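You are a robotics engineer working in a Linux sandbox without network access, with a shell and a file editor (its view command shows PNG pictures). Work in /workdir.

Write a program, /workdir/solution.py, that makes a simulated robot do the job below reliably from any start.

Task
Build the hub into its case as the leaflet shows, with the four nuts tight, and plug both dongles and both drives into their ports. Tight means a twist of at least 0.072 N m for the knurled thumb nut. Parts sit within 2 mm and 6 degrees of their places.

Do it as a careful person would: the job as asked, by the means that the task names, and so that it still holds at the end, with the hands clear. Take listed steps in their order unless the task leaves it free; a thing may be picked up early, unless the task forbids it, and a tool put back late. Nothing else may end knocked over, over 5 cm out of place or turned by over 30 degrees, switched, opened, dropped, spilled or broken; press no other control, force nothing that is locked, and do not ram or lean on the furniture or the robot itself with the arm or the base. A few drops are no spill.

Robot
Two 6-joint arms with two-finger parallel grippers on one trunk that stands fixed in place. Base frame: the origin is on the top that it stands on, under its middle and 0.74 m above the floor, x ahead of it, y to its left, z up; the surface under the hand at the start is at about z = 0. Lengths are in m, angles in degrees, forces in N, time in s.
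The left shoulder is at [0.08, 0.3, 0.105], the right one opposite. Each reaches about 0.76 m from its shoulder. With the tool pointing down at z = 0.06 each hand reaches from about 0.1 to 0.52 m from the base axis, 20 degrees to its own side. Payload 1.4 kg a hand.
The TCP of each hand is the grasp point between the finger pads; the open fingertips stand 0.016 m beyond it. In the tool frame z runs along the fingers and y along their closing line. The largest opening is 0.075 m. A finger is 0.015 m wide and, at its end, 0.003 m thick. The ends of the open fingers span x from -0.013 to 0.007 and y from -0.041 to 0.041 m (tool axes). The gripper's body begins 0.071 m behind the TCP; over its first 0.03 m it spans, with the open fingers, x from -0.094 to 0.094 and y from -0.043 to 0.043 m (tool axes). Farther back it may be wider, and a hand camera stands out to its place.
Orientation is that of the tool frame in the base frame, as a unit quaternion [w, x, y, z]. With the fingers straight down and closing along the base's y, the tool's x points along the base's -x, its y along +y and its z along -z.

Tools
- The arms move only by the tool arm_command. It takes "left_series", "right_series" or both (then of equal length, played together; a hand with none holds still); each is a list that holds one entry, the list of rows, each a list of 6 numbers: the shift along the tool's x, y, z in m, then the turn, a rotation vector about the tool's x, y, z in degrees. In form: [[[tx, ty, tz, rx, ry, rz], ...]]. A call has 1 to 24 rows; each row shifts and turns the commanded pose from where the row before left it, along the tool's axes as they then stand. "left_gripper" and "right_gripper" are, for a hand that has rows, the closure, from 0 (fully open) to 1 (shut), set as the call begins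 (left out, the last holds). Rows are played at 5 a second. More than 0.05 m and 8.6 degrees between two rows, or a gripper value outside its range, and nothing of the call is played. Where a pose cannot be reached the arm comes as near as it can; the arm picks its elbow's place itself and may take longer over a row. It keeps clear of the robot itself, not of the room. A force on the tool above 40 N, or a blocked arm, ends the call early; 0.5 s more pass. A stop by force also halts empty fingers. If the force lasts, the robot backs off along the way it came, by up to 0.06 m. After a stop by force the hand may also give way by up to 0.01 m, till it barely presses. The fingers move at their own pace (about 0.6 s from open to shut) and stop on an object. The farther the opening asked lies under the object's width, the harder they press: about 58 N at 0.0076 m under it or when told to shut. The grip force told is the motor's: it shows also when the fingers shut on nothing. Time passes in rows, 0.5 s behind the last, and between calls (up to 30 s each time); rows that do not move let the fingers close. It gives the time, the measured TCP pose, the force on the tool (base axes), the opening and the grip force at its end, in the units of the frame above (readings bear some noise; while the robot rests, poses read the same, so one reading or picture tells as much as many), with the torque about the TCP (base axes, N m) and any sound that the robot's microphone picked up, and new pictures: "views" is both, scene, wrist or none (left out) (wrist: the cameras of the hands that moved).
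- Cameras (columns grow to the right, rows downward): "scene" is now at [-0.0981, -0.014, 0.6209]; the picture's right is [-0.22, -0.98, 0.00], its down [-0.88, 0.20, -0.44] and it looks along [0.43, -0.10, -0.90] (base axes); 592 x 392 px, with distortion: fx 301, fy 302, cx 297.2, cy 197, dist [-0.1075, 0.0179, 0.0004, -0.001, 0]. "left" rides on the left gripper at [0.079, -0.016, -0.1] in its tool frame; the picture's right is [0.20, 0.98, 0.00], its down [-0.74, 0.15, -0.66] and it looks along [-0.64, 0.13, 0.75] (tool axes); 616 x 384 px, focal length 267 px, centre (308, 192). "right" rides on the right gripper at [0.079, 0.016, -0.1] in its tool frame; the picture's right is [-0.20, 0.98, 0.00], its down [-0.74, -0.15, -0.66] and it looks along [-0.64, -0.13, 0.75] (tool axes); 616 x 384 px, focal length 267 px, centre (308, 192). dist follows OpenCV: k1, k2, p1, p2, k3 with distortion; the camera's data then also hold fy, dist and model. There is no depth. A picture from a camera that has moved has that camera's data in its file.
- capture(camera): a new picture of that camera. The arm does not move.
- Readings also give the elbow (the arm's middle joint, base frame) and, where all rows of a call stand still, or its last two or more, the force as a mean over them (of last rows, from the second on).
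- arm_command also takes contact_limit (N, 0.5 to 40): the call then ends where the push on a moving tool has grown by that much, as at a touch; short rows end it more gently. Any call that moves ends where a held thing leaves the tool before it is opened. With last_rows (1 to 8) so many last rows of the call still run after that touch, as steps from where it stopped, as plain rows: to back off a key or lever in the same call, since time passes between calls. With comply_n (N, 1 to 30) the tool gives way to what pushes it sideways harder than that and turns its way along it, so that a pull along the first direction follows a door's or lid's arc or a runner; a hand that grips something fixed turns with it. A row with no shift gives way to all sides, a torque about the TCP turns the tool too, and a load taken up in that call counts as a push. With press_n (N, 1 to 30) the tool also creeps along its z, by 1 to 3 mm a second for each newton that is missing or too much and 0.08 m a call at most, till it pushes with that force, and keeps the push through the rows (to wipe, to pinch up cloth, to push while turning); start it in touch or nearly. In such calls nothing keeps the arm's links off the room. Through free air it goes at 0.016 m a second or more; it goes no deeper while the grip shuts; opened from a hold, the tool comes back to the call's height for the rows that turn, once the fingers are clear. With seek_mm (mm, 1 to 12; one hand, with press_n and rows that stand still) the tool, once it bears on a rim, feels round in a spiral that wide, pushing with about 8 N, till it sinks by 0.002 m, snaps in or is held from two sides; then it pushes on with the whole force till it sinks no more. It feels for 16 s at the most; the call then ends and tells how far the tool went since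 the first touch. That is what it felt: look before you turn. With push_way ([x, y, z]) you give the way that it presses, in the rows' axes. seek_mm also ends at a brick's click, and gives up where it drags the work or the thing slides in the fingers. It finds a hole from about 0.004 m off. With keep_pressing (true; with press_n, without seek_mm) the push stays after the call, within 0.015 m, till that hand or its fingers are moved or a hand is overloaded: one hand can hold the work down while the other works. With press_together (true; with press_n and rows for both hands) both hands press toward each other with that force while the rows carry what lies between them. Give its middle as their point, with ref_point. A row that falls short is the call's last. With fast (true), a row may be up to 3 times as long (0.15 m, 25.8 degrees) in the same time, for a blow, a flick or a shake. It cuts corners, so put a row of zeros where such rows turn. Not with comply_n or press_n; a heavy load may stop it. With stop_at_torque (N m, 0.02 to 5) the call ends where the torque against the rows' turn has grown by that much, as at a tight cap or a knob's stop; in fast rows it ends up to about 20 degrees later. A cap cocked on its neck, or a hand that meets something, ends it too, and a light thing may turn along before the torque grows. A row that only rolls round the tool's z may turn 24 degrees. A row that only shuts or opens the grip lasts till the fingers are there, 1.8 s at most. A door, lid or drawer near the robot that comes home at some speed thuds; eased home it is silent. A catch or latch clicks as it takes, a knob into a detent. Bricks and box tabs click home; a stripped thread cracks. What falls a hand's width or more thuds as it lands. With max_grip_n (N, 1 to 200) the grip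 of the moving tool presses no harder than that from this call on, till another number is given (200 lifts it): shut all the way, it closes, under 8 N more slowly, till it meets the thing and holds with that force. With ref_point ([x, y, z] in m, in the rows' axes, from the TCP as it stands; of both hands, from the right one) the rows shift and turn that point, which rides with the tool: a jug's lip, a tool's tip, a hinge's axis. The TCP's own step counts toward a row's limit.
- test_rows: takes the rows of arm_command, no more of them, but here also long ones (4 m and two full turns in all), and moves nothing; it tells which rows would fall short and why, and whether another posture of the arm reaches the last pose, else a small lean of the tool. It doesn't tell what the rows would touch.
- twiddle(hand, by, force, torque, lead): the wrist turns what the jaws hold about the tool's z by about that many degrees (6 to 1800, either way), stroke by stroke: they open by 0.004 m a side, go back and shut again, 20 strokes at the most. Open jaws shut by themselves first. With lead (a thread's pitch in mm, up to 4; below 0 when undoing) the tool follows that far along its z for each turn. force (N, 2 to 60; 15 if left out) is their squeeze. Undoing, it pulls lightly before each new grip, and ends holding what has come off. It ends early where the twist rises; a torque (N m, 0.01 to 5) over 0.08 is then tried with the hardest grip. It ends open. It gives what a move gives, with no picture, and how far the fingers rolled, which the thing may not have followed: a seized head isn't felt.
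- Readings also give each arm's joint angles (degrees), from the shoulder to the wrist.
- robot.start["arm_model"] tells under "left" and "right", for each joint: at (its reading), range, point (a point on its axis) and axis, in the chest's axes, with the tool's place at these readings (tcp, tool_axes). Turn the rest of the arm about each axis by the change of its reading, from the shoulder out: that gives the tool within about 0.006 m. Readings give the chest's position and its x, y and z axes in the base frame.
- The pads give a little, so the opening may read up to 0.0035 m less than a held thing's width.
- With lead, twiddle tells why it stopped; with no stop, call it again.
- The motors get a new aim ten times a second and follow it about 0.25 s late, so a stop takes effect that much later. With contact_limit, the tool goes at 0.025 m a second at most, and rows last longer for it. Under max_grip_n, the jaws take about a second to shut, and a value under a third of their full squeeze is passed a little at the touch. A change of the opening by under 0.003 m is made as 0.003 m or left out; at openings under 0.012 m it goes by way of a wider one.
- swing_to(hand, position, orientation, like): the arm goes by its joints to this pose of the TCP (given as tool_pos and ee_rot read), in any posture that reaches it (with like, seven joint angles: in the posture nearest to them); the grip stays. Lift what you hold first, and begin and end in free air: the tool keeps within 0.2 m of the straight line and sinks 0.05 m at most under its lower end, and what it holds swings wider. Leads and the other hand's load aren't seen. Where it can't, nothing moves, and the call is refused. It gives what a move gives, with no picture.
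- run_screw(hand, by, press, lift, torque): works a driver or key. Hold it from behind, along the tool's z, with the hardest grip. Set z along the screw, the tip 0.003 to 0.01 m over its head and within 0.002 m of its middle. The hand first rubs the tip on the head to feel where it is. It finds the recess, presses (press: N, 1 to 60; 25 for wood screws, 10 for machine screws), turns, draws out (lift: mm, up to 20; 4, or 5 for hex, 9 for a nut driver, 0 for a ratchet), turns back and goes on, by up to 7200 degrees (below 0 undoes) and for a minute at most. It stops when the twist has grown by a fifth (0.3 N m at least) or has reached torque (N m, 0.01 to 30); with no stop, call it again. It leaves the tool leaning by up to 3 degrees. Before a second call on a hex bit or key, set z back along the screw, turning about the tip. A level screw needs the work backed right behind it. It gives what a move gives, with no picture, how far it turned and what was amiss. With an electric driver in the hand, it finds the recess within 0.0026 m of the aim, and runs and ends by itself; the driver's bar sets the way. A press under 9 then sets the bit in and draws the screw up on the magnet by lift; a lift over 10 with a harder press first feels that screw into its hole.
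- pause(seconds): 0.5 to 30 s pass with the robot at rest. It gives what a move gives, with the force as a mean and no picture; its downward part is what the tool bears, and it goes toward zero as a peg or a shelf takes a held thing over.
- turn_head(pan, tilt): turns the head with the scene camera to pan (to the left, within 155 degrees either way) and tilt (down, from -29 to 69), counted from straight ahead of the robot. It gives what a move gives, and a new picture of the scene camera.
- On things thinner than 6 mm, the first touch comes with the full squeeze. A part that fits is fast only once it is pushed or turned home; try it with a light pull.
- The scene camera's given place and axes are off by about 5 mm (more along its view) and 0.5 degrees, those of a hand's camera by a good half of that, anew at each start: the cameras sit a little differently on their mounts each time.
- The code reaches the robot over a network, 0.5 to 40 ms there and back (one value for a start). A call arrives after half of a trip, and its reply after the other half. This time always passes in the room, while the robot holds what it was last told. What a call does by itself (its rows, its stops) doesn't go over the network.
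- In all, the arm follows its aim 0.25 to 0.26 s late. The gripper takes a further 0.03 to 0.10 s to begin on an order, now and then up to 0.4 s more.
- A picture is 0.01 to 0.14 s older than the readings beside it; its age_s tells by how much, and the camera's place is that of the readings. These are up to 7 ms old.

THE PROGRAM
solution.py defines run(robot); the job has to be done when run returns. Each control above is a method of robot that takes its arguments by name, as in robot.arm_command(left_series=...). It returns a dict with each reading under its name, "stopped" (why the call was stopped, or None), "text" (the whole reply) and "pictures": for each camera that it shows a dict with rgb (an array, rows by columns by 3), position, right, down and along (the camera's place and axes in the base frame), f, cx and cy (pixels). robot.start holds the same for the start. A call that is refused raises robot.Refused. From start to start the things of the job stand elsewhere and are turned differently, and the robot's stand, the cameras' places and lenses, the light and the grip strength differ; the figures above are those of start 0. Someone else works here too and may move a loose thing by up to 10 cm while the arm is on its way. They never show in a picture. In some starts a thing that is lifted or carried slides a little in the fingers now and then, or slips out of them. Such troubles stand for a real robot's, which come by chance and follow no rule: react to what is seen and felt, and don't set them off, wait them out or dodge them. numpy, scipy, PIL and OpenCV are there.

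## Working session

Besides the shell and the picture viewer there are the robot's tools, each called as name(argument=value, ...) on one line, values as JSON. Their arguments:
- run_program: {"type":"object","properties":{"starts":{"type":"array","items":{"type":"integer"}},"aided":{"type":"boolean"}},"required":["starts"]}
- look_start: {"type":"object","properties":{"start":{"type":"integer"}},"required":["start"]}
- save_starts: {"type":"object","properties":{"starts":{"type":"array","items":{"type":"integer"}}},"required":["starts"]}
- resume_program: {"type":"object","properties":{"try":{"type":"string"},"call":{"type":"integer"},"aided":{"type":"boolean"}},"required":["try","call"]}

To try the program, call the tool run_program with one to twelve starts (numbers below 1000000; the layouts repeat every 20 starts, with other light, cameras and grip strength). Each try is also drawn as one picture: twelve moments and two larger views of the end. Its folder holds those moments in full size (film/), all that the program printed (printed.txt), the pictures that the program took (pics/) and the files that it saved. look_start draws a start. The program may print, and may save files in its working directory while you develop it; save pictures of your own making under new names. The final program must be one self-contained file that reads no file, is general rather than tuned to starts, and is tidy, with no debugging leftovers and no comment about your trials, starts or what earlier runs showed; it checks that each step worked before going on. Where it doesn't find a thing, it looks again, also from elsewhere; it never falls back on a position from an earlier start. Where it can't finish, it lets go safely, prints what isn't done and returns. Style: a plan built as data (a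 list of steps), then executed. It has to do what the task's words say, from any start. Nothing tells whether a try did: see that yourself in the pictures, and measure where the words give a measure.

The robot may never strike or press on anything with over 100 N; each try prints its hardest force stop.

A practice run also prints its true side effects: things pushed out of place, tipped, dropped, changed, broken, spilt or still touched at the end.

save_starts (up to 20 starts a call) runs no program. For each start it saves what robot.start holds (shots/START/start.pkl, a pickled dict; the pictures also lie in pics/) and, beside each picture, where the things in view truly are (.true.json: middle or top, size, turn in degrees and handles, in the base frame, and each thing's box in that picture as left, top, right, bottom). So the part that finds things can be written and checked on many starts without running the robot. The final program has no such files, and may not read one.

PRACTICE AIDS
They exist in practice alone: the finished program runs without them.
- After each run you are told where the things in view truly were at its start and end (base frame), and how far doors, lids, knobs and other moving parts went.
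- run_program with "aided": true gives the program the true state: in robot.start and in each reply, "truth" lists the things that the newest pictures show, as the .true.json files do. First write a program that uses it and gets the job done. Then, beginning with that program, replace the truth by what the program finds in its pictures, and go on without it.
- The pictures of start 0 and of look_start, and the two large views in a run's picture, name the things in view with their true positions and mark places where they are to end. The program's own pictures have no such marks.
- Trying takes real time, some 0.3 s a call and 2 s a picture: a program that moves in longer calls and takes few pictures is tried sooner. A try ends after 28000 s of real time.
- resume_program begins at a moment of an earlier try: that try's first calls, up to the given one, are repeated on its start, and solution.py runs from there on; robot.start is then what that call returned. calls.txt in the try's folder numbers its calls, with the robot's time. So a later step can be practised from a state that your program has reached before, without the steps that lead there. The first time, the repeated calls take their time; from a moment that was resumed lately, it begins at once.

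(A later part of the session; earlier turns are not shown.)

```bash
cd /workdir && cat src/50_bench.py src/60_moves.py
```

```text
# ---------------------------------------------------------------- the bench


class Terrain:
    """The height of what stands on the bench, on a 1 mm grid, with everything widened by a margin."""

    CORNER, SIZE = np.array([-450, -650]), np.array([800, 1300])

    def __init__(self, bodies, margin):
        self.heights = np.zeros(self.SIZE[::-1], np.float32)
        pieces = [apply(body.pose, solid.points) for body in bodies for solid in body.solids]
        for points in sorted(pieces, key=lambda points: points[:, 2].max()):
            outline = cv2.convexHull(np.round(8 * (points[:, :2] - self.CORNER)).astype(np.int32))
            cv2.fillConvexPoly(self.heights, outline, points[:, 2].max(), shift=3)
            cv2.polylines(self.heights, [outline], True, points[:, 2].max(), round(2 * margin), shift=3)
        leaflet = 1.37 * (np.arange(self.SIZE[0]) + self.CORNER[0] - BOARD[0] - 15 + margin)
        np.maximum(self.heights, leaflet.astype(np.float32), out=self.heights)

    def room(self, poses, points):
        """For each pose, how high the lowest of the points stays above what is under it."""
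        if len(poses) > 200:
            return np.concatenate([self.room(some, points) for some in np.array_split(poses, len(poses) // 100)])
        placed = apply(poses, points)
        cells = np.clip(placed[..., :2] - self.CORNER + 0.5, 0, self.SIZE - 1).astype(int)
        return (placed[..., 2] - self.heights[cells[..., 1], cells[..., 0]]).min(-1)


def ground_at(point):
    return np.where(np.all(np.abs(point[..., :2]) < BOARD, axis=-1), MAT, 0.0)


class Bench:
    """What is known of the board, the parts and the arms; it looks, and moves the arms through free air."""

    def __init__(self, robot):
        self.robot = robot
        self.table = Body([box((-2000, 2000), (-2000, 2000), (-9, 0), TABLE, sharp=False)])
        self.board, self.case = make_board(), make_case()
        self.loose = [Part(kind, pose) for kind, pose in STANDS]
        self.attempted, self.failed = None, []      # the tool's latest goal, and those at which something went wrong
        self.dice = np.random.default_rng(1)
        base = self.find_base(robot.start['pictures']['scene'])
        self.arms = [Arm(robot, side, base) for side in ('left', 'right')]
        self.arms[1].mate, self.arms[0].mate = self.arms
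        self.plates = Body([box((15, 106), (195 * b, 410 * b), (0, 4), BLACK, sharp=False) for b in SIGNS], base)

    def find_base(self, picture):
        """Where the robot stands in the world frame, from the green mat in the scene camera's picture."""
        view = View(picture)
        tones = tone(cv2.GaussianBlur(view.rgb, (0, 0), 1))
        count, labels, stats, _ = cv2.connectedComponentsWithStats(np.uint8((tones[..., 1] < -0.15) & (tones[..., 2] < -0.05)))
        if count < 2:
            raise Trouble('the board is not in view')
        pixels = np.argwhere(labels == 1 + stats[1:, cv2.CC_STAT_AREA].argmax())[:, ::-1]
        middle, sides, angle = cv2.minAreaRect(view.on_level(pixels, MAT)[:, :2].astype(np.float32))
        board = shift(*middle) @ spin(z=(angle + 45) % 90 - 45)
        view.pose = inv(board) @ view.given
        fit = Fit(view, [self.table, self.board, self.case], [self.board, self.case], {view: (5, 5, 8, 0.4, 0.4, 1)}, (6, 4, 3, 2), gap=1)
        if fit.share < 0.25:
            raise Trouble('the board is not in view')
        base = view.pose @ inv(view.given)
        level = spin(z=heading(base[:3, 0]))
        return frame(level[:3, :3], -apply(level, inv(base)[:3, 3]) * (1, 1, 0))

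    def bodies(self, arm):
        return [self.table, self.plates, self.board, self.case] + self.loose + fingers(arm.width) + [arm.load] * bool(arm.load)

    def terrain(self, margin, without=None, mast=58):
        """The kit, the robot's mast, and room for whatever lies on the table further out."""
        mast = Body([prism(ring(mast, count=12), 0, 900, BLACK)], self.arms[0].base)
        aside = Body([box((-200, 300), (b * near, b * 700), (0, height), TABLE) for b in SIGNS for near, height in ((295, 65), (460, 145))])
        board = Body([box(*np.outer(BOARD - inset, SIGNS), (0, top), WOOD) for inset, top in ((0, 8), (1.5, 9.5))] + self.board.solids[1:])
        return Terrain([self.plates, board, self.case, mast, aside] + [part for part in self.loose if part is not without], margin)

    def look(self, arm, strained=False):
        """Takes a picture with the hand's camera, and corrects by it where the case is and, unless it is strained, the arm."""
        view = arm.capture()
        view.bodies = self.bodies(arm)
        marks = [self.board, self.case] + [part for part in self.loose if part.kind not in (NUT, LONG, HUB)]
        for slid in (1.5 * strained, 6, 25):
            before = arm.doubt.copy()
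            arm.unsettle(slid, strained)
            spread = arm.camera_spread()[0]
            sharp = np.linalg.norm(spread.T * (1, 1, 1, 3, 3, 3)) < 2.5
            self.case.pose = CASE
            fit = Fit(view, view.bodies, marks, {view: spread, self.case: (0.4, 0.4, 0, 0, 0, 0.7)}, search=() if sharp else (4, 2, 1))
            view.placed = fit.share > 0.4
            if view.placed and not strained:
                arm.learn(fit)
                break
            arm.doubt = before
            if view.placed:
                break
            fit.undo()
            if len(fit.good) < 250:
                break
        return view

    def travel(self, arm, goal, width=None):
        """Takes the hand up, over all that is in its way, and down to the goal. The other hand makes way."""
        if not arm.mate.parked:
            self.park(arm.mate)
        arm.parked, self.attempted = False, goal
        self.fly(arm, goal, width)

    def park(self, arm):
        self.fly(arm, frame(pos=arm.foot * (1, 1, 0)) @ spin(z=40 * arm.sign) @ shift(250, 0, 190) @ attitude(0, 25))
        arm.parked = True

    def route(self, arm, goal, points):
        """Poses that lead over all that is in the way; if the mast is, they swing out from it."""
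        terrain = self.terrain(8, mast=46)
        count = int(max(np.linalg.norm(arm.miss(goal)) / 20, np.abs(arm.joints_for(goal) - arm.joints).max() / 6)) + 2
        for detour in (0, 3, 6):
            swing = np.pad(np.full(count, 20.0 * detour), detour, 'linear_ramp')
            poses = shift(x=swing) @ arm.between(goal, np.pad(np.linspace(0, 1, count), detour, 'edge'))
            outward = 2 * np.maximum(3 - arm.leeway(poses[1:-1])[:, 6:7], 0) * unit((poses[1:-1, :3, 3] - arm.foot) * (1, 1, 0))
            poses[1:-1, :3, 3] += outward
            for _ in range(2):
                heights = apply(poses, TIP)[:, 2]
                wanted = heights + np.maximum(0, 8 - terrain.room(poses, points))
                wanted = np.max([wanted, np.r_[wanted[1:], 0], np.r_[0, wanted[:-1]]], 0)
                wanted = np.minimum(np.maximum.accumulate(wanted), np.maximum.accumulate(wanted[::-1])[::-1])
                if wanted.max() > 250:
                    break
                poses = arm.eased(shift(z=wanted - heights) @ poses)
            else:
                return [poses[0], *poses, poses[-1], goal]
        raise Trouble('there is no way for the hand')

    def fly(self, arm, goal, width=None):
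        """Goes to the goal by its route. The jaws take the new width only once they are clear of everything."""
        changes = width is not None and abs(width - arm.width) > 1
        points = np.vstack([hand_points(each) for each in (np.linspace(arm.width, width, 3) if changes else [arm.width])])
        if arm.load:
            points = np.vstack([points, apply(arm.load.pose, arm.load.kind.points)])
        poses = np.array(self.route(arm, goal, points))
        try:
            if changes:
                arm.follow(poses[:1])
            arm.follow(poses[int(changes):], width=width)
        except Trouble:
            if not arm.has_lost_load:
                arm.follow(poses[np.linalg.norm(arm.miss(poses), axis=1).argmin()::-1][1:5])
            raise
        off = twist_of(inv(arm.read) @ arm.command)
        if np.linalg.norm(off[:3]) > 5 or np.linalg.norm(off[3:]) > 1.2:
            arm.restart()

    def viewpoints(self, arm, spots, lowest):
        """Poses over the bench that the arm can take, how well each shows each of the spots, and from what direction."""
        low, high = np.maximum(spots[:, :2].min(0) - 120, (-230, -300)), np.minimum(spots[:, :2].max(0) + 120, (170, 300))
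        x, y, z, yaw, tilt, roll = self.dice.uniform((*low, lowest, -180, -40, -20), (*high, 135, 180, 30, 20), (4000, 6)).T
        poses = shift(x, y, z) @ attitude(yaw, tilt) @ spin(x=roll) @ frame(pos=-TIP)
        poses = poses[arm.leeway(poses).min(1) > 6]
        poses = poses[self.terrain(25).room(poses, hand_points(0)[::5]) > 25]
        cameras = poses @ arm.mount
        seen, lines = apply(inv(cameras), spots), unit(cameras[:, None, :3, 3] - spots)
        across, down = np.moveaxis(seen[..., :2] / np.maximum(seen[..., 2:], 1), -1, 0)
        free = (np.abs(across) < 1.05) & (np.abs(down) < 0.65) & (np.abs(across) > 0.8 * down + 0.25)
        nearness = np.interp(np.linalg.norm(seen, axis=-1), (110, 240, 380), (1.4, 0.7, 0))
        return poses, free * np.clip((lines[..., 2] - 0.45) / 0.3, 0, 1) * nearness, lines

    def tour(self, spots, interest, count, lowest=35):
        """Views from one place after another, each of which shows much of the spots, and from a new side."""
        options = {arm: self.viewpoints(arm, spots, lowest) for arm in self.arms}
        for _ in range(count):
            gains = {arm: worth @ interest * (0.6 if arm.parked else 1) for arm, (_, worth, _) in options.items()}
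            arm = max(gains, key=lambda arm: gains[arm].max(initial=-1))
            pose, shown, line = (field[gains[arm].argmax()].copy() for field in options[arm])
            for _, worth, lines in options.values():
                worth *= 1 - np.minimum(shown / 0.6, 1) * (0.75 + 0.24 * np.exp(4 * ((lines * line).sum(-1) - 1)))
            with contextlib.suppress(Trouble):
                self.travel(arm, pose, width=0)
                yield self.look(arm)

    def get_bearings(self, arm):
        """Learns the arm's errors from the board's middle, seen from several sides."""
        arm.find_mount()
        poses, worth, _ = self.viewpoints(arm, triple(*grid(np.linspace(-60, 60, 4), np.linspace(-140, 140, 7), 20)), 105)
        worth, joints, placed = worth.mean(1), arm.joints_for(poses), 0
        for _ in range(7):
            best = worth.argmax()
            self.travel(arm, poses[best], width=0)
            placed += self.look(arm).placed
            if placed == 4:
                return
            worth *= np.clip(np.linalg.norm((joints - joints[best]) / (40, 60, 60, 40, 40, 120), axis=1), 0, 1)
        raise Trouble(f'the {arm.side} hand does not find the board')


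# ---------------------------------------------------------------- choosing grasps

TILTS = np.array([-38, -30, -20, -10, -5, 0, 2.5, 5, 10, 15, 20, 25, 30, 34, 38])
YAWS = np.arange(0, 360, 15)
GAP = 4.0                   # between an open finger and the part
STEADY = 22                 # a round part rights itself from this many degrees
# How far off its middle, how far askew and how much higher up a part may be taken, as a rule and where it lies in a corner.
PROPER = (0, -2, 2, -3.5, 3.5), (0,), (0,)
CRAMPED = (0, -2, 2, -3.5, 3.5, -5, 5, -9, 9), (0, -10, 10, -20, 20, -32, 32, -45, 45), (0, 1.6)


def is_upright(part):
    return lean_of(part.pose) < 20


def lowest(poses, points):
    return apply(poses, points)[..., 2].min(-1)


def rested(kind, poses):
    """The poses into which parts of this kind would settle from these, and by how many degrees they turn for that."""
    axes = poses[:, :3, 2] * np.where(kind.flips & (poses[:, 2:3, 2] < 0), -1, 1)
    leans = np.degrees(np.arccos(np.clip(axes[:, 2], -1, 1)))
    nearest = np.abs(leans[:, None] - kind.rests).argmin(1)
    yaws = heading(axes) + 90 if kind.is_round else heading(poses[:, :3, 0])
    places = shift(*poses[:, :2, 3].T, ground_at(poses[:, :3, 3]) + kind.heights[nearest])
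    return places @ spin(z=yaws) @ spin(x=kind.rests[nearest]), np.abs(leans - kind.rests[nearest])


def at_rest(kind, pose):
    return Part(kind, rested(kind, pose[None])[0][0])


def tumbles(poses):
    """How often a resting part has to be tipped over till it stands upright."""
    return np.ceil((lean_of(poses) - 20) / 90)


def pinches(part, skews):
    """For each width that level jaws can close on, the yaws of the tool at which they do."""
    if part.kind.is_round and abs(part.pose[2, 2]) > 0.9:
        return [(part.kind.widths[0], YAWS)]
    return [(width, heading(part.pose[:3, axis]) + np.add(*grid((-90, 90), skews)))
            for axis, width in part.kind.widths.items() if abs(part.pose[2, axis]) < 0.2]


def grasps(part, yaws, tilts, offsets=0.0, raises=0.0):
    """The tool's poses for pinching the part, that far off its middle and that much above the proper depth."""
    middle, (sine, cosine) = part.pose[:3, 3], (np.sin(np.radians(tilts)), np.cos(np.radians(tilts)))
    depth = min(part.kind.depth if is_upright(part) else 4.5, middle[2] - ground_at(middle) - 0.9) - raises
    tools = (frame(pos=middle) @ spin(z=yaws) @ shift(x=offsets) @ attitude(0, tilts)
             @ shift(-3 * sine, 0, (depth - 2.5 * np.abs(sine)) / cosine - TIP[2]))
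    return shift(z=np.maximum(0, ground_at(middle) + 0.6 - lowest(tools, FINGER))) @ tools


def tilt_of(tools):
    return np.degrees(np.arctan2(-tools[..., 2, 0], -tools[..., 2, 2]))


class Move:
    """One way of taking a part: the arm, the tool's pose on the part, the part's width there, and where the part goes."""

    def __init__(self, arm, part, grasp, width, goal, merit):
        self.arm, self.part, self.grasp, self.width, self.goal, self.merit = arm, part, grasp, width, goal, merit


def best_of(moves):
    return max((move for move in moves if move and np.isfinite(move.merit)), key=lambda move: move.merit, default=None)


class Planner:
    """Rates the ways in which the arms can move one part, or could if it lay elsewhere."""

    def __init__(self, bench, part):
        self.arms, self.failed = bench.arms, bench.failed
        self.terrains = [bench.terrain(margin, without=part) for margin in (0.5, 2, 5)]

    def rate(self, arm, tools, width, back=6 * UP, care=1.0):
        """How good the tool's poses are for the joints and the fingers; minus infinity where they won't do.

        An arm is the stiffer and the more exact the less it reaches out; `care` tells how much that counts.
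        """
        leeway = np.minimum(arm.leeway(tools), arm.leeway(frame(pos=back) @ tools)).min(1)
        reach = np.linalg.norm(tools[:, :2, 3] - arm.foot[:2], axis=1)
        merits = np.where(leeway > LEEWAY, 0.1 * np.minimum(leeway, 12) - care * (reach / 300) ** 2, -np.inf)
        merits -= 0.002 * np.abs(arm.joints_for(tools)[:, 5])
        for failed in self.failed:
            merits -= 5 * np.exp(-np.linalg.norm((tools - failed)[:, :3] / (0.7, 0.7, 0.7, 40), axis=(1, 2)) ** 2)
        points, fits = np.vstack([hand_points(width + 2 * GAP), hand_points(width + 1)[:2 * len(FINGER_POINTS)]]), np.isfinite(merits)
        for terrain, loss in zip(self.terrains, (np.inf, 4, 1.5)):
            fits[fits] = terrain.room(tools[fits], points) > 0.3
            merits[~fits] -= loss
        return merits

    def picks(self, part, choices=PROPER):
        """For each arm and width, the grasps that it can take the part with, and their merits."""
        offsets, skews, raises = choices
        for arm, (width, yaws) in itertools.product(self.arms, pinches(part, skews)):
            yaws, tilts, aside, higher = grid(yaws, TILTS, offsets, raises)
            tools = grasps(part, yaws, tilts, aside, higher)
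            across, core = (apply(inv(tools) @ part.pose, points) for points in (part.kind.points, part.kind.core))
            bite = np.minimum(TIP[2] - core[..., 2], 5.5 - np.abs(core[..., 0])).max(1)
            merits = self.rate(arm, tools, width) - 0.8 * np.abs(aside) - 3 * higher - np.ptp(across[..., 1], axis=1) + width
            merits -= np.where(bite > 1.2, 2 * np.maximum(2.2 - bite, 0), np.inf) + 0.1 * part.kind.is_round * np.maximum(tilts - 20, 0)
            sight = np.linspace(TIP, arm.mount[:3, 3], 30)[2:]
            merits -= 3 * (self.terrains[0].room(tools, sight) < 0)
            keep = np.isfinite(merits)
            if keep.any():
                yield arm, width, inv(part.pose) @ tools[keep], merits[keep]

    def to_seat(self, part, seat, back, liking):
        """The best move straight to the seat, which the part enters from `back`. `liking` rates the tool's poses there."""
        moves, seats = [], seat @ spin(z=YAWS if part.kind.is_round else [0])
        for arm, width, holds, merits in self.picks(part) if is_upright(part) else []:
            pick, way = grid(range(len(holds)), range(len(seats)))
            tools = seats[way] @ holds[pick]
            merits = merits[pick] + liking(arm, tools)
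            # Of the grasps that put the tool in the same pose at the seat, only the best one is worth rating.
            order = np.argsort(-merits)
            some = order[np.unique(np.round(tools[order].reshape(-1, 16), 2) + 0.0, axis=0, return_index=True)[1]]
            merits = merits[some] + self.rate(arm, shift(z=1.2) @ tools[some], width, back, care=2.5)
            k = some[merits.argmax()]
            moves.append(Move(arm, part, holds[pick[k]], width, seats[way[k]], merits.max()))
        return best_of(moves)

    def to_ground(self, part, spot, picks=None):
        """For each arm and each way its hand may face, the move to the spot that leaves the part most nearly upright."""
        moves, kind = [], part.kind
        for arm, width, holds, merits in picks or self.picks(part):
            turned = attitude(0, TILTS)[:, None] @ inv(holds)
            settled, turns = rested(kind, turned.reshape(-1, 4, 4))
            losses = 20 * tumbles(settled) + np.where(turns > (STEADY if kind.is_round else 6), np.inf, 0.15 * turns)
            merits = merits - losses.reshape(len(TILTS), -1) - 0.02 * np.abs(TILTS[:, None] - 10)
            holds, turned, merits = holds[merits.argmax(1)], turned[np.arange(len(TILTS)), merits.argmax(1)], merits.max(1)
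            turned[:, :3, 3] = 0
            under = np.minimum(lowest(turned, kind.points), lowest(turned @ holds, FINGER_POINTS) - 0.5)
            for yaw in YAWS[::2]:
                goals = frame(pos=spot) @ spin(z=yaw) @ shift(z=-under) @ turned
                rated = np.where(self.terrains[2].room(goals, kind.points) > -1, merits + self.rate(arm, goals @ holds, width), -np.inf)
                moves.append(Move(arm, part, holds[rated.argmax()], width, goals[rated.argmax()], rated.max()))
        return sorted((move for move in moves if np.isfinite(move.merit)), key=lambda move: -move.merit)

    def stopover(self, part, spots, *seating):
        """A move to one of the spots, from which the part can go on to its seat or be tipped nearer to upright."""
        for spot in spots:
            moves = self.to_ground(part, spot)[:12 if part.kind.is_round else None]
            for move in moves:
                laid = at_rest(part.kind, move.goal)
                if is_upright(laid):
                    further = self.to_seat(laid, *seating)
                else:
                    further = best_of(other for other in self.to_ground(laid, spot)
                                      if tumbles(at_rest(part.kind, other.goal).pose) < tumbles(laid.pose))
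                move.merit += further.merit if further else -np.inf
                if further and part.kind.is_round and is_upright(laid):
                    return move
            if best_of(moves):
                return best_of(moves)
        return None
```

```bash
cd /workdir && cat src/65_find.py src/40_arm.py
```

```text
# ---------------------------------------------------------------- finding parts

AREA = np.array([(-260, -290), (165, 290)])     # where parts may lie


def along_axes(pose, spread):
    """Deviations along and about the axes in which the pose is given, for a Fit of the thing that has this pose."""
    spread = spread if np.ndim(spread) == 2 else np.diag(spread)
    return np.kron(np.eye(2), pose[:3, :3].T) @ spread[:, spread.any(0)]


def oddness(change):
    """How clearly (0 to 1) a change of tone is more than grain or shadow."""
    scaled = change / (0.08, 0.06, 0.08)
    scaled[..., 0] = np.maximum(scaled[..., 0], -0.3 * scaled[..., 0])
    return np.clip(np.linalg.norm(scaled, axis=-1) - 1, 0, 1)


class Ground:
    """How a picture differs from the bare mat and table, where the known bodies leave these in view."""

    def __init__(self, view):
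        self.view, self.bodies = view, view.bodies + [Body([box((-94, 10), (-50, 50), (-100, -58), BLACK)], held=True)]
        pixels = np.indices(view.size, dtype=float).T
        colours = view.cast(self.bodies, pixels[::2, ::2].reshape(-1, 2))[1].reshape(pixels[::2, ::2].shape[:2] + (3,))
        places, tones = view.on_level(pixels, 0)[..., :2], tone(view.rgb)
        within = np.all((places > AREA[0]) & (places < AREA[1]), axis=-1)
        self.bare, self.change, self.open = np.zeros_like(tones), np.zeros_like(tones), np.zeros(within.shape, np.float32)
        for colour in (GREEN, TABLE):
            mask = cv2.resize(np.uint8(np.all(colours == colour, axis=-1)), tuple(view.size), interpolation=cv2.INTER_NEAREST)
            mask = within & (cv2.erode(mask, np.ones((3, 3))) > 0)
            if mask.sum() > 500:
                self.bare[mask], self.change[mask], self.open[mask] = tone(colour), tones[mask] - np.median(tones[mask], axis=0), 1
        # Shade is the median brightness nearby; covered pixels vote for black and white in turn, which cancels out.
        votes = np.where(self.open, np.clip(128 + 80 * self.change[..., 0], 0, 255), pixels.sum(-1) % 2 * 255)
        self.change[..., 0] -= self.open * (cv2.medianBlur(np.uint8(votes), 41) - 128.0) / 80

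    def shows(self, colour, bare, change):
        return 2 / (2 + (bare + change - tone(colour)) ** 2 @ TONE_TRUST) * oddness(change)

    def suspects(self, kind):
        """Places with a patch of about this kind's size and, for the small round ones, its colour; the largest first."""
        patches = np.uint8((self.shows(kind.colour, self.bare, self.change) if kind.is_round else oddness(self.change)) > 0.5)
        _, labels, _, middles = cv2.connectedComponentsWithStats(cv2.dilate(patches, np.ones((3, 3))))
        places = self.view.on_level(middles, ground_at(self.view.on_level(middles, MAT))[:, None] + kind.heights[0])
        areas = np.bincount(labels.ravel(), patches.ravel()) * self.pixel_area(places)
        return [places[k] for k in np.argsort(-areas) if 0.2 < areas[k] / kind.radius ** 2 < 4]

    def pixel_area(self, places):
        seen = apply(inv(self.view.pose), places)
        return seen[..., 2] ** 3 / np.linalg.norm(seen, axis=-1) / self.view.focal.prod()

    def likeness(self, part, offsets):
        """For each offset of the part, the area (mm2) over which the picture shows it, less that which speaks against it."""
        view, kind = self.view, part.kind
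        middles = view.pixels(apply(inv(view.pose), part.pose[:3, 3] + np.vstack([np.zeros(3), offsets])))
        area = self.pixel_area(part.pose[:3, 3])
        step = (kind.radius + 4) / 14 / np.sqrt(area)
        pixels = middles[0] + step * np.transpose(grid(*[np.arange(-16, 17)] * 2))
        _, colours, owners = view.cast([part] + self.bodies, pixels)
        spots, covered = pixels + (middles[1:] - middles[0])[:, None], owners == 0
        bare, change = view.sample(spots, self.bare), view.sample(spots, self.change)
        shown = self.shows(np.where(covered[:, None], colours, kind.colour), bare, change)
        missing = oddness(tone(colours) - bare) * (1 - oddness(change))
        gains = np.where(covered, shown - missing, -shown * (shown > 0.5))
        return (gains * (view.sample(spots, self.open) == 1) * view.inside(spots)).sum(1) * step ** 2 * area


def locate(view, part, spread, looks=None):
    """Corrects where a part lies, within deviations along and about the world's axes, in the best of its looks; gives the fit."""
    spread = np.multiply(spread, (1, 1, 1, 1, 1, not (part.kind.is_round and abs(part.pose[2, 2]) > 0.9)))
    bodies, usual, fits = view.bodies + [part] * (part not in view.bodies), part.solids, []
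    for part.solids in [usual] + [solids for solids in looks or [] if solids is not usual]:
        fits.append(Fit(view, bodies, [part], {part: along_axes(part.pose, spread)}, search=(2, 1), spacing=1.5))
        fits[-1].undo()
    fit, part.solids = max(fits, key=lambda fit: fit.share), usual
    fit.put(fit.values * fit.holds)
    return fit


def guesses(kind, place):
    """The poses in which a part may rest near the place, on the ground or on a stand, and how far it may be from each."""
    for rest, height in zip(kind.rests, kind.heights):
        for yaw in [0] if kind.is_round and rest % 180 == 0 else YAWS[:12] if kind.flips else YAWS:
            yield shift(*place[:2], ground_at(place) + height) @ spin(z=yaw) @ spin(x=rest), max(6, kind.radius / 2)
    for other, pose in STANDS + SPARE_STANDS:
        if other is kind and np.linalg.norm(pose[:2, 3] - place[:2]) < 30 + kind.radius / 2:
            yield pose, 4


def identify(views, kind, place):
    """The part of this kind that rests near the place as the views show it, if there is one."""
    grounds, best, merit = [Ground(view) for view in views], None, 0.55
    log = []
    for pose, reach in guesses(kind, place):
        offsets = triple(*grid(*[np.linspace(-reach, reach, 13)] * 2), 0)
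        scores = np.mean([ground.likeness(Part(kind, pose), offsets) for ground in grounds], 0) / kind.radius ** 2
        if scores.max() > -0.3:
            part = Part(kind, frame(pos=offsets[scores.argmax()]) @ pose)
            share = np.mean([locate(view, part, (1, 1, 0, 0, 0, 5)).share for view in views])
            log.append((scores.max(), share, part))
            if share + 0.3 * scores.max() > merit:
                best, merit = part, share + 0.3 * scores.max()
    say('   identify', kind.name, place, *[f'| {lean_of(p.pose):.0f} {a:.2f} {b:.2f} {p.pose[:3, 3]} {heading(p.pose[:3, 0]):.0f}' for a, b, p in sorted(log, key=lambda t: -0.3 * t[0] - t[1])[:2]])
    return best


class Finder(Bench):
    """Keeps track of the loose parts, and looks for those that are missing."""

    def __init__(self, robot):
        super().__init__(robot)
        self.missing = [(kind, None) for kind in 4 * (LONG, NUT)]   # with the place where each was last known to be

    def lose(self, part, place):
        self.loose = [other for other in self.loose if other is not part]
        self.missing.append((part.kind, place))

    def search(self):
        """Looks over the bench till all missing parts are found, first where they were last."""
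        spots = triple(*grid(*(np.arange(low, high, 20) for low, high in (AREA + ((40, 20), (0, 0))).T)), MAT)
        interest = 1 + sum(30 * np.exp(-(np.linalg.norm(spots - place, axis=1) / 90) ** 2) for _, place in self.missing if place is not None)
        checked = []
        for view in self.tour(spots, interest * np.ones(len(spots)), 22 if self.missing else 0, lowest=75):
            ground = Ground(view)
            for kind in dict(self.missing):
                for place in ground.suspects(kind):
                    known = [part.pose[:3, 3] for part in self.loose if part.kind is kind] + checked
                    near = np.linalg.norm(place - view.pose[:3, 3]) < 320
                    if near and kind in dict(self.missing) and all(np.linalg.norm(place - other) > 9 for other in known):
                        checked.append(place)
                        self.inspect(kind, place)
            if not self.missing:
                return

    def inspect(self, kind, place):
        """Takes a close look from three sides at what may be a missing part."""
        views = list(self.tour(place[None], np.ones(1), 3))
        part = identify(views, kind, place) if views else None
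        if part and Terrain(self.loose + [self.case], 2).room(part.pose, np.zeros((1, 3))) > 0:
            self.loose.append(part)
            del self.missing[[missed for missed, _ in self.missing].index(kind)]

    def find(self, kind):
        """The loose parts of this kind, those that stand upright first."""
        if not any(part.kind is kind for part in self.loose):
            self.search()
        parts = [part for part in self.loose if part.kind is kind]
        if not parts:
            raise Trouble(f'the {kind.name} is not to be found')
        return sorted(parts, key=lambda part: tumbles(part.pose))
# ---------------------------------------------------------------- the arms

FINGER = np.array([[5.51, -0.05, 14.74], [5.84, 2.75, 15.34], [-5.05, 0, 14.92], [-4, 2, 13.5], [7.37, 0.04, 0.27],
                   [6.07, 7.63, -12.47], [-27.69, 0.68, -9.97], [-23.23, 1.76, -9.16], [-17.54, 0, 1.23],
                   [7.09, 2.94, -48.03], [6.24, 23.02, -49.59], [-62.79, 2.95, -49.22], [-62, 10, -50]])
TIP = np.array([0, 0, 15.2])        # the point between the fingertips
OPEN = 75.0
LEEWAY = 1.5                        # kept from the joints' limits
FINGERS = {s: [Solid(FINGER[:9] * (1, s, 1), BLACK), Solid(FINGER[[4, 5, 6, 7, 9, 10, 11, 12]] * (1, s, 1), BLACK),
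               box((-60, 9), (-12 * s, 28 * s), (-80, -46), BLACK, sharp=False)] for s in SIGNS}
FINGER_POINTS = np.vstack([FINGERS[1][0].dotted(2), FINGERS[1][1].dotted(5)])
PALM_POINTS = np.vstack([triple(*grid(np.linspace(-94, 94, 20), np.linspace(-43, 43, 10), -71)),
                         triple(*grid((-94, 104), np.linspace(-43, 43, 6), (-85, -100, -125))),
                         [(x, y, z) for x, y in ring(60, count=12) for z in (-130, -165, -200)]])
BULGES = np.array([(-30, 0, -80, 147), (60, 0, -100, 109), (-60, 0, 20, 147)])     # points on the hand, and the room they need


def fingers(width):
    return [Body(FINGERS[s], shift(y=s * width / 2), held=True) for s in SIGNS]


def hand_points(width):
    """Points on the hand in the tool frame, to check where it has room."""
    finger = FINGER_POINTS + (0, width / 2, 0)
    return np.vstack([finger, finger * (1, -1, 1), PALM_POINTS])


def attitude(yaw, tilt):
    """The tool's turn with level jaws: its camera looks along `yaw`, and its fingers lean that way by `tilt`."""
    return spin(z=yaw) @ spin(y=180 - np.asarray(tilt))


class Chain:
    """An arm's six joints as the robot describes them, in its base frame."""

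    def __init__(self, start, side):
        model, chest = start['arm_model'][side], np.array(start['chest position'])
        self.real = np.flatnonzero(np.any(model['axis'], axis=1))
        self.at, self.range, points, axes = (np.array(model[key], float)[self.real] for key in ('at', 'range', 'point', 'axis'))
        self.points, self.axes = 1000 * (points + chest), unit(axes)
        self.tool = frame(Rotation.from_matrix(np.transpose(model['tool_axes'])).as_matrix(), 1000 * (model['tcp'] + chest))
        self.wrist = self.points[5] + self.axes[5] * ((self.points[4] - self.points[5]) @ self.axes[5])
        self.screws = np.zeros((6, 4, 4))
        self.screws[:, :3, :3] = np.cross(np.eye(3), self.axes[:, None])
        self.screws[:, :3, 3] = np.cross(self.points, self.axes)

    def joint(self, index, change):
        change, screw = np.radians(change)[..., None, None], self.screws[index]
        return np.eye(4) + np.sin(change) * screw + (1 - np.cos(change)) * (screw @ screw)

    def links(self, joints):
        return list(itertools.accumulate((self.joint(k, joints[..., k] - self.at[k]) for k in range(6)), np.matmul))

    def pose(self, joints):
        return self.links(joints)[5] @ self.tool

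    def solve(self, poses):
        """The joint angles for tool poses, elbow up. Beyond its reach the elbow's angle runs out of range."""
        (foot, shoulder, elbow, cuff), (upright, across, _, _, side, roll) = self.points[:4], self.axes
        moved = poses @ inv(self.tool)
        swing = angle_about(upright, self.wrist - foot, apply(moved, self.wrist) - foot)
        moved = self.joint(0, -swing) @ moved
        pointing = moved[..., :3, :3] @ roll
        way = np.sign(across @ np.cross(side, roll))
        wave = way * np.degrees(np.arcsin(np.clip(pointing @ across, -1, 1)) - np.arcsin(roll @ across))
        waved = self.joint(4, wave)[..., :3, :3]
        pitch = angle_about(across, waved @ roll, pointing)
        pitched = self.joint(3, pitch)[..., :3, :3]
        rolled = angle_about(roll, side, np.swapaxes(pitched @ waved, -1, -2) @ moved[..., :3, :3] @ side)
        span = apply(moved, self.wrist) - pitched @ (self.wrist - cuff) - shoulder
        upper, fore = elbow - shoulder, cuff - elbow
        cosine = ((span ** 2).sum(-1) - upper @ upper - fore @ fore) / (2 * np.sqrt((upper @ upper) * (fore @ fore)))
        bend = np.degrees(np.arccos(np.clip(cosine, -1, 1))) - angle_about(across, upper, fore)
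        lift = angle_about(across, upper + self.joint(2, bend)[..., :3, :3] @ fore, span)
        return self.at + np.stack([swing, lift, bend - 100 * np.maximum(cosine - 1, 0), pitch - lift - bend, wave, rolled], -1)

    def torques(self, joints, force):
        """The torques (N m) on the joints from the arm's own weight, and from a force on the fingertips."""
        links = self.links(joints)
        points = np.array([apply(link, point) for link, point in zip(links, self.points)])
        axes = np.array([link[:3, :3] @ axis for link, axis in zip(links, self.axes)])
        centres = np.vstack([(points[:4] + points[1:5]) / 2, points[5], apply(links[5] @ self.tool, (10, 0, -95))])
        carried = np.triu(np.tile((0, 1.5, 1.0, 0.47, 0.4, 0.75), (6, 1)))
        levers = np.array([carried @ centres - carried.sum(1)[:, None] * points, apply(links[5] @ self.tool, TIP) - points])
        return (np.cross(levers, np.array([-9.81 * UP, force])[:, None]) * axes).sum(-1) / 1000


class Arm:
    """An arm whose true pose is kept from its readings and from errors that are learnt from its pictures."""

    # The errors: pose of the foot, joint offsets, sag for each N m, pose of the tool, and passing joint errors.
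    FOOT, OFFSET, SAG, TOOL, PASSING = slice(0, 6), slice(6, 12), slice(12, 18), slice(18, 24), slice(24, 30)
    USUAL = np.r_[0, 0, 0, 0, -0.8, 0, np.zeros(6), 0, 0.05, 0, 0.45, 0.6, 0, np.zeros(12)]
    SPREAD = np.r_[12, 12, 6, 0.6, 0.6, 1, 1, 1.2, 1, 3, 2.5, 4, 0, 0.05, 0.08, 0.15, 0.2, 0,
                   0.7, 0.7, 0.7, 0.2, 0.2, 0.2, 0.06, 0.03, 0.03, 0.05, 0.05, 0.05]
    PLAY = np.array([0.12, 0, 0, 0, 0.05, 0.04])
    GIVE = np.degrees(1 / np.array([80, 80, 80, 10, 10, 10]))   # of each joint's motor, for each N m
    PICTURE_NOISE = np.diag([0.15, 0.15, 0.15, 0.05, 0.05, 0.05]) ** 2

    def __init__(self, robot, side, base):
        self.robot, self.side, self.base = robot, side, base
        self.sign = 1 if side == 'left' else -1
        self.chain = Chain(robot.start, side)
        self.errors, self.doubt = self.USUAL.copy(), np.diag(self.SPREAD ** 2)
        self.joints, self.slack = self.chain.at, np.zeros(6)
        self.mate, self.load, self.parked, self.asked_width, self.heard = None, None, False, OPEN, ''
        self.take(robot.start)
        self.restart()
        self.mount = inv(self.read) @ View(robot.start['pictures'][side]).given

    def take(self, reply):
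        w, x, y, z = reply[f'{self.side}_ee_rot']
        self.read = frame(Rotation.from_quat([x, y, z, w]).as_matrix(), 1000 * np.array(reply[f'{self.side}_tool_pos']))
        self.width, self.squeeze = 1000 * reply[f'{self.side}_grip_width'], reply[f'{self.side}_finger_force']
        self.force, self.torque = (self.base[:3, :3] @ reply[f'{self.side}_wrist_{name}'] for name in ('force', 'torque'))
        joints = self.chain.solve(self.read)
        change, self.joints = joints - self.joints, joints
        self.slack = np.clip(self.slack - change, -self.PLAY, self.PLAY)
        kept = np.ones(len(self.errors))
        kept[self.PASSING] = np.exp(-np.abs(change) / 0.5)
        self.errors = self.errors * kept
        self.doubt = self.doubt * np.outer(kept, kept) + np.diag((1 - kept ** 2) * self.SPREAD ** 2)
        return reply

    def torques(self, joints):
        return self.chain.torques(joints, -self.push @ self.base[:3, :3])

    def misreading(self, joints, errors):
        """The true pose is the first of these poses, times the read one, times the second."""
        bent = joints + self.slack + errors[..., self.OFFSET] + errors[..., self.PASSING] + errors[..., self.SAG] * self.torques(joints).sum(0)
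        foot = frame(pos=self.chain.points[0])
        return (self.base @ foot @ twist(errors[..., self.FOOT]) @ inv(foot),
                inv(self.chain.pose(joints)) @ self.chain.pose(bent) @ twist(errors[..., self.TOOL]))

    @property
    def pose(self):
        before, after = self.misreading(self.joints, self.errors)
        return before @ self.read @ after

    @property
    def foot(self):
        return apply(self.base, self.chain.points[0])

    def command_for(self, pose):
        """What to ask of the robot so that the tool comes to this pose and exerts its `push` there."""
        joints = self.joints_for(pose)
        for _ in range(2):
            before, after = self.misreading(joints, self.errors)
            reading = inv(before) @ pose @ inv(after)
            joints = self.chain.solve(reading)
        return self.chain.pose(joints - self.GIVE * self.torques(joints)[1])

    def joints_for(self, poses):
        before, _ = self.misreading(self.joints, self.errors)
        bent = self.errors[self.OFFSET] + self.errors[self.SAG] * self.torques(self.joints).sum(0)
        return self.chain.solve(inv(before) @ poses @ inv(twist(self.errors[self.TOOL]))) - bent

    def between(self, goal, shares):
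        """Poses on the way to the goal: the fingertips go round the arm's foot, and the hand turns as the joints would turn it."""
        ends = np.array([self.pose, goal])
        first, last = self.joints_for(ends)
        turned = self.chain.pose(first + np.outer(shares, last - first))
        fixes = twist_of(inv(self.base @ turned[[0, -1]]) @ ends)
        turned = self.base @ turned @ twist(fixes[0] + np.outer(shares, fixes[1] - fixes[0]))
        tips = apply(ends, TIP) - self.foot
        first, last = np.c_[heading(tips), np.linalg.norm(tips[:, :2], axis=1), tips[:, 2]]
        angles, radii, heights = (first + np.outer(shares, last - first)).T
        return frame(turned[:, :3, :3], self.foot + (spin(z=angles) @ shift(radii, 0, heights))[:, :3, 3]) @ frame(pos=-TIP)

    def eased(self, poses):
        """The poses, rolled back and leant outward about the fingertips as far as the arm needs to reach them."""
        rolls, tips = self.joints_for(poses)[:, 5], apply(poses, TIP)
        excess = rolls - np.clip(rolls, *(self.chain.range[5] + (3, -3)))
        poses = poses @ spin(z=-excess * (self.chain.axes[5] @ self.chain.tool[:3, 2]))
        step = frame(turn(1.5 * unit(np.cross(tips - self.foot, UP))), tips) @ frame(pos=-tips)
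        for _ in range(40):
            short = self.leeway(poses)[:, 2:4].min(1) < LEEWAY
            if not short.any():
                break
            poses[short] = step[short] @ poses[short]
        return poses

    def leeway(self, poses):
        """How far each joint stays from its limits at these poses and, last, the hand from its own shoulder and the other one."""
        joints = self.joints_for(poses)
        limits = np.minimum(joints - self.chain.range[:, 0] - (0, 0, 12, 0, 8, 2), self.chain.range[:, 1] - joints - (0, 0, 15, 0, 8, 2))
        away = apply(poses, BULGES[:, :3]) - self.foot
        away[..., 2] = np.maximum(away[..., 2] - 36, 0)
        apart = (apply(poses, np.outer((0, -130, -260), UP)) - self.mate.foot)[..., :2]
        return np.c_[limits, (np.linalg.norm(away, axis=-1) - BULGES[:, 3]).min(-1) / 2, (np.linalg.norm(apart, axis=-1).min(-1) - 135) / 10]

    def camera_spread(self):
        """How far the camera may be off (the root of its covariance), and how the errors go with that."""
        before, after = self.misreading(self.joints, self.errors + 0.01 * np.eye(len(self.errors)))
        slopes = twist_of(inv(self.pose @ self.mount) @ before @ self.read @ after @ self.mount) / 0.01
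        spread = np.linalg.cholesky(slopes.T @ self.doubt @ slopes + self.PICTURE_NOISE)
        return spread, self.doubt @ slopes @ np.linalg.inv(spread).T

    def learn(self, fit):
        """Takes in a fit in which this arm's view was the first free thing."""
        gain = self.camera_spread()[1]
        self.errors = self.errors + gain @ fit.values[:6]
        self.doubt = self.doubt - gain @ (np.eye(6) - fit.covariance[:6, :6]) @ gain.T

    def unsettle(self, distance, strained=False):
        """Allows for the board having slid that far, and for the arm being bent by a push."""
        self.doubt[self.FOOT, self.FOOT] += np.diag([distance, distance, 0, 0, 0, distance / 5]) ** 2
        self.doubt[self.PASSING, self.PASSING] += strained * np.diag([0.15, 0.15, 0.15, 0.4, 0.4, 0.4]) ** 2

    def capture(self):
        return View(self.robot.capture(camera=self.side)['pictures'][self.side], self.pose @ self.mount, self.mount)

    def find_mount(self):
        """Finds where the camera sits on the hand from the outlines of the fingers at three openings."""
        backdrop = Body([box((-900, 100), (-900, 900), (60, 61), TABLE, sharp=False)])
        spread = (2, 2, 4, 0.2, 0.2, 0.2)
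        for width, reaches in ((OPEN, (14, 9, 5, 3, 2)), (12, (4, 3, 2)), (40, (3, 2))):
            self.grip(width)
            view, pair = self.capture(), [Body(finger.solids, finger.pose) for finger in fingers(self.width)]
            view.pose = self.mount
            fit = Fit(view, pair + [backdrop], pair, {view: spread}, reaches, gap=2)
            self.mount, spread = view.pose, fit.roots[0] @ np.linalg.cholesky(fit.covariance)

    def play(self, rows, width=None):
        request = {f'{self.side}_series': [(np.array(rows) * (0.001, 0.001, 0.001, 1, 1, 1)).tolist()]}
        if width is not None:
            self.asked_width = float(np.clip(width, 0, OPEN))
            request[f'{self.side}_gripper'] = 1 - self.asked_width / OPEN
        reply = self.take(self.robot.arm_command(**request))
        self.heard += str(reply.get('heard', ''))
        for row in rows:
            self.command = self.command @ twist(row)
        cut_short = reply['stopped'] or any('reach' in key or 'would meet' in key for key in reply)
        if cut_short:
            self.restart()
            self.mate.take(reply)
            if np.linalg.norm(self.mate.force) < 6:
                self.mate.restart()
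        if self.has_lost_load:
            raise Trouble(f'the {self.load.kind.name} has slipped out of the fingers')
        if cut_short:
            raise Trouble(f'the {self.side} arm did not get through')

    @property
    def has_lost_load(self):
        return self.load is not None and self.squeeze < 2 and self.width < self.asked_width + 1.5

    def restart(self):
        """Counts further moves from where the hand is."""
        self.command, self.trim, self.push = self.read, np.zeros(3), np.zeros(3)

    def follow(self, poses, pace=25.0, width=None):
        """Moves through the poses, by `pace` in a row at most and in the steps of 0.1 mm that the robot takes."""
        rows, command = [], self.command
        for pose in poses:
            wanted = self.command_for(frame(pos=self.trim) @ pose)
            change = twist_of(inv(command) @ wanted)
            for left in range(int(max(np.linalg.norm(change[:3]) / pace, np.linalg.norm(change[3:]) / 8)) + 1, 0, -1):
                rows.append(np.round(twist_of(inv(command) @ wanted) / left, 1))
                command = command @ twist(rows[-1])
        for first in range(0, len(rows), 24):
            self.play(rows[first:first + 24], width)

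    def miss(self, goal):
        """How far the fingertips are from where the goal puts them."""
        return apply(goal, TIP) - apply(self.pose, TIP)

    def approach(self, goal, back, across=0.45, tries=4):
        """Comes to the goal from `back` till it ends in line with it: coming the same way, the joints lag the same."""
        way = unit(back)
        for gain in (0.9, 0.7, 0.5, 0.5, 0.5)[:tries]:
            self.follow([frame(pos=back) @ goal] * 2 + [goal] * 2, pace=2.5)
            miss = self.miss(goal)
            along = miss @ way
            if np.linalg.norm(miss - along * way) < across and abs(along) < 2:
                return
            self.trim = self.trim + gain * (miss - np.clip(along, -0.8, 0.8) * way)

    def settle(self, goal, within=0.7):
        """Goes to a pose nearby and shakes the friction out of the joints, so that the hand does not jump later."""
        for _ in range(3):
            self.follow([goal, *shift(z=[2.6, -2.2, 1.8, -1.4, 1, -0.6, 0.3, 0]) @ goal], pace=5)
            miss = self.miss(goal)
            self.trim = self.trim + 0.8 * miss
            if np.linalg.norm(miss) < within:
                return

    def press(self, goal, force):
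        """Makes for the goal, and pushes with the force (N, world axes) besides."""
        self.push = force
        self.follow([goal] * 2, pace=2.5)

    def relax(self):
        self.press(self.pose, np.zeros(3))

    def grip(self, width):
        self.play([np.zeros(6)], width)
```

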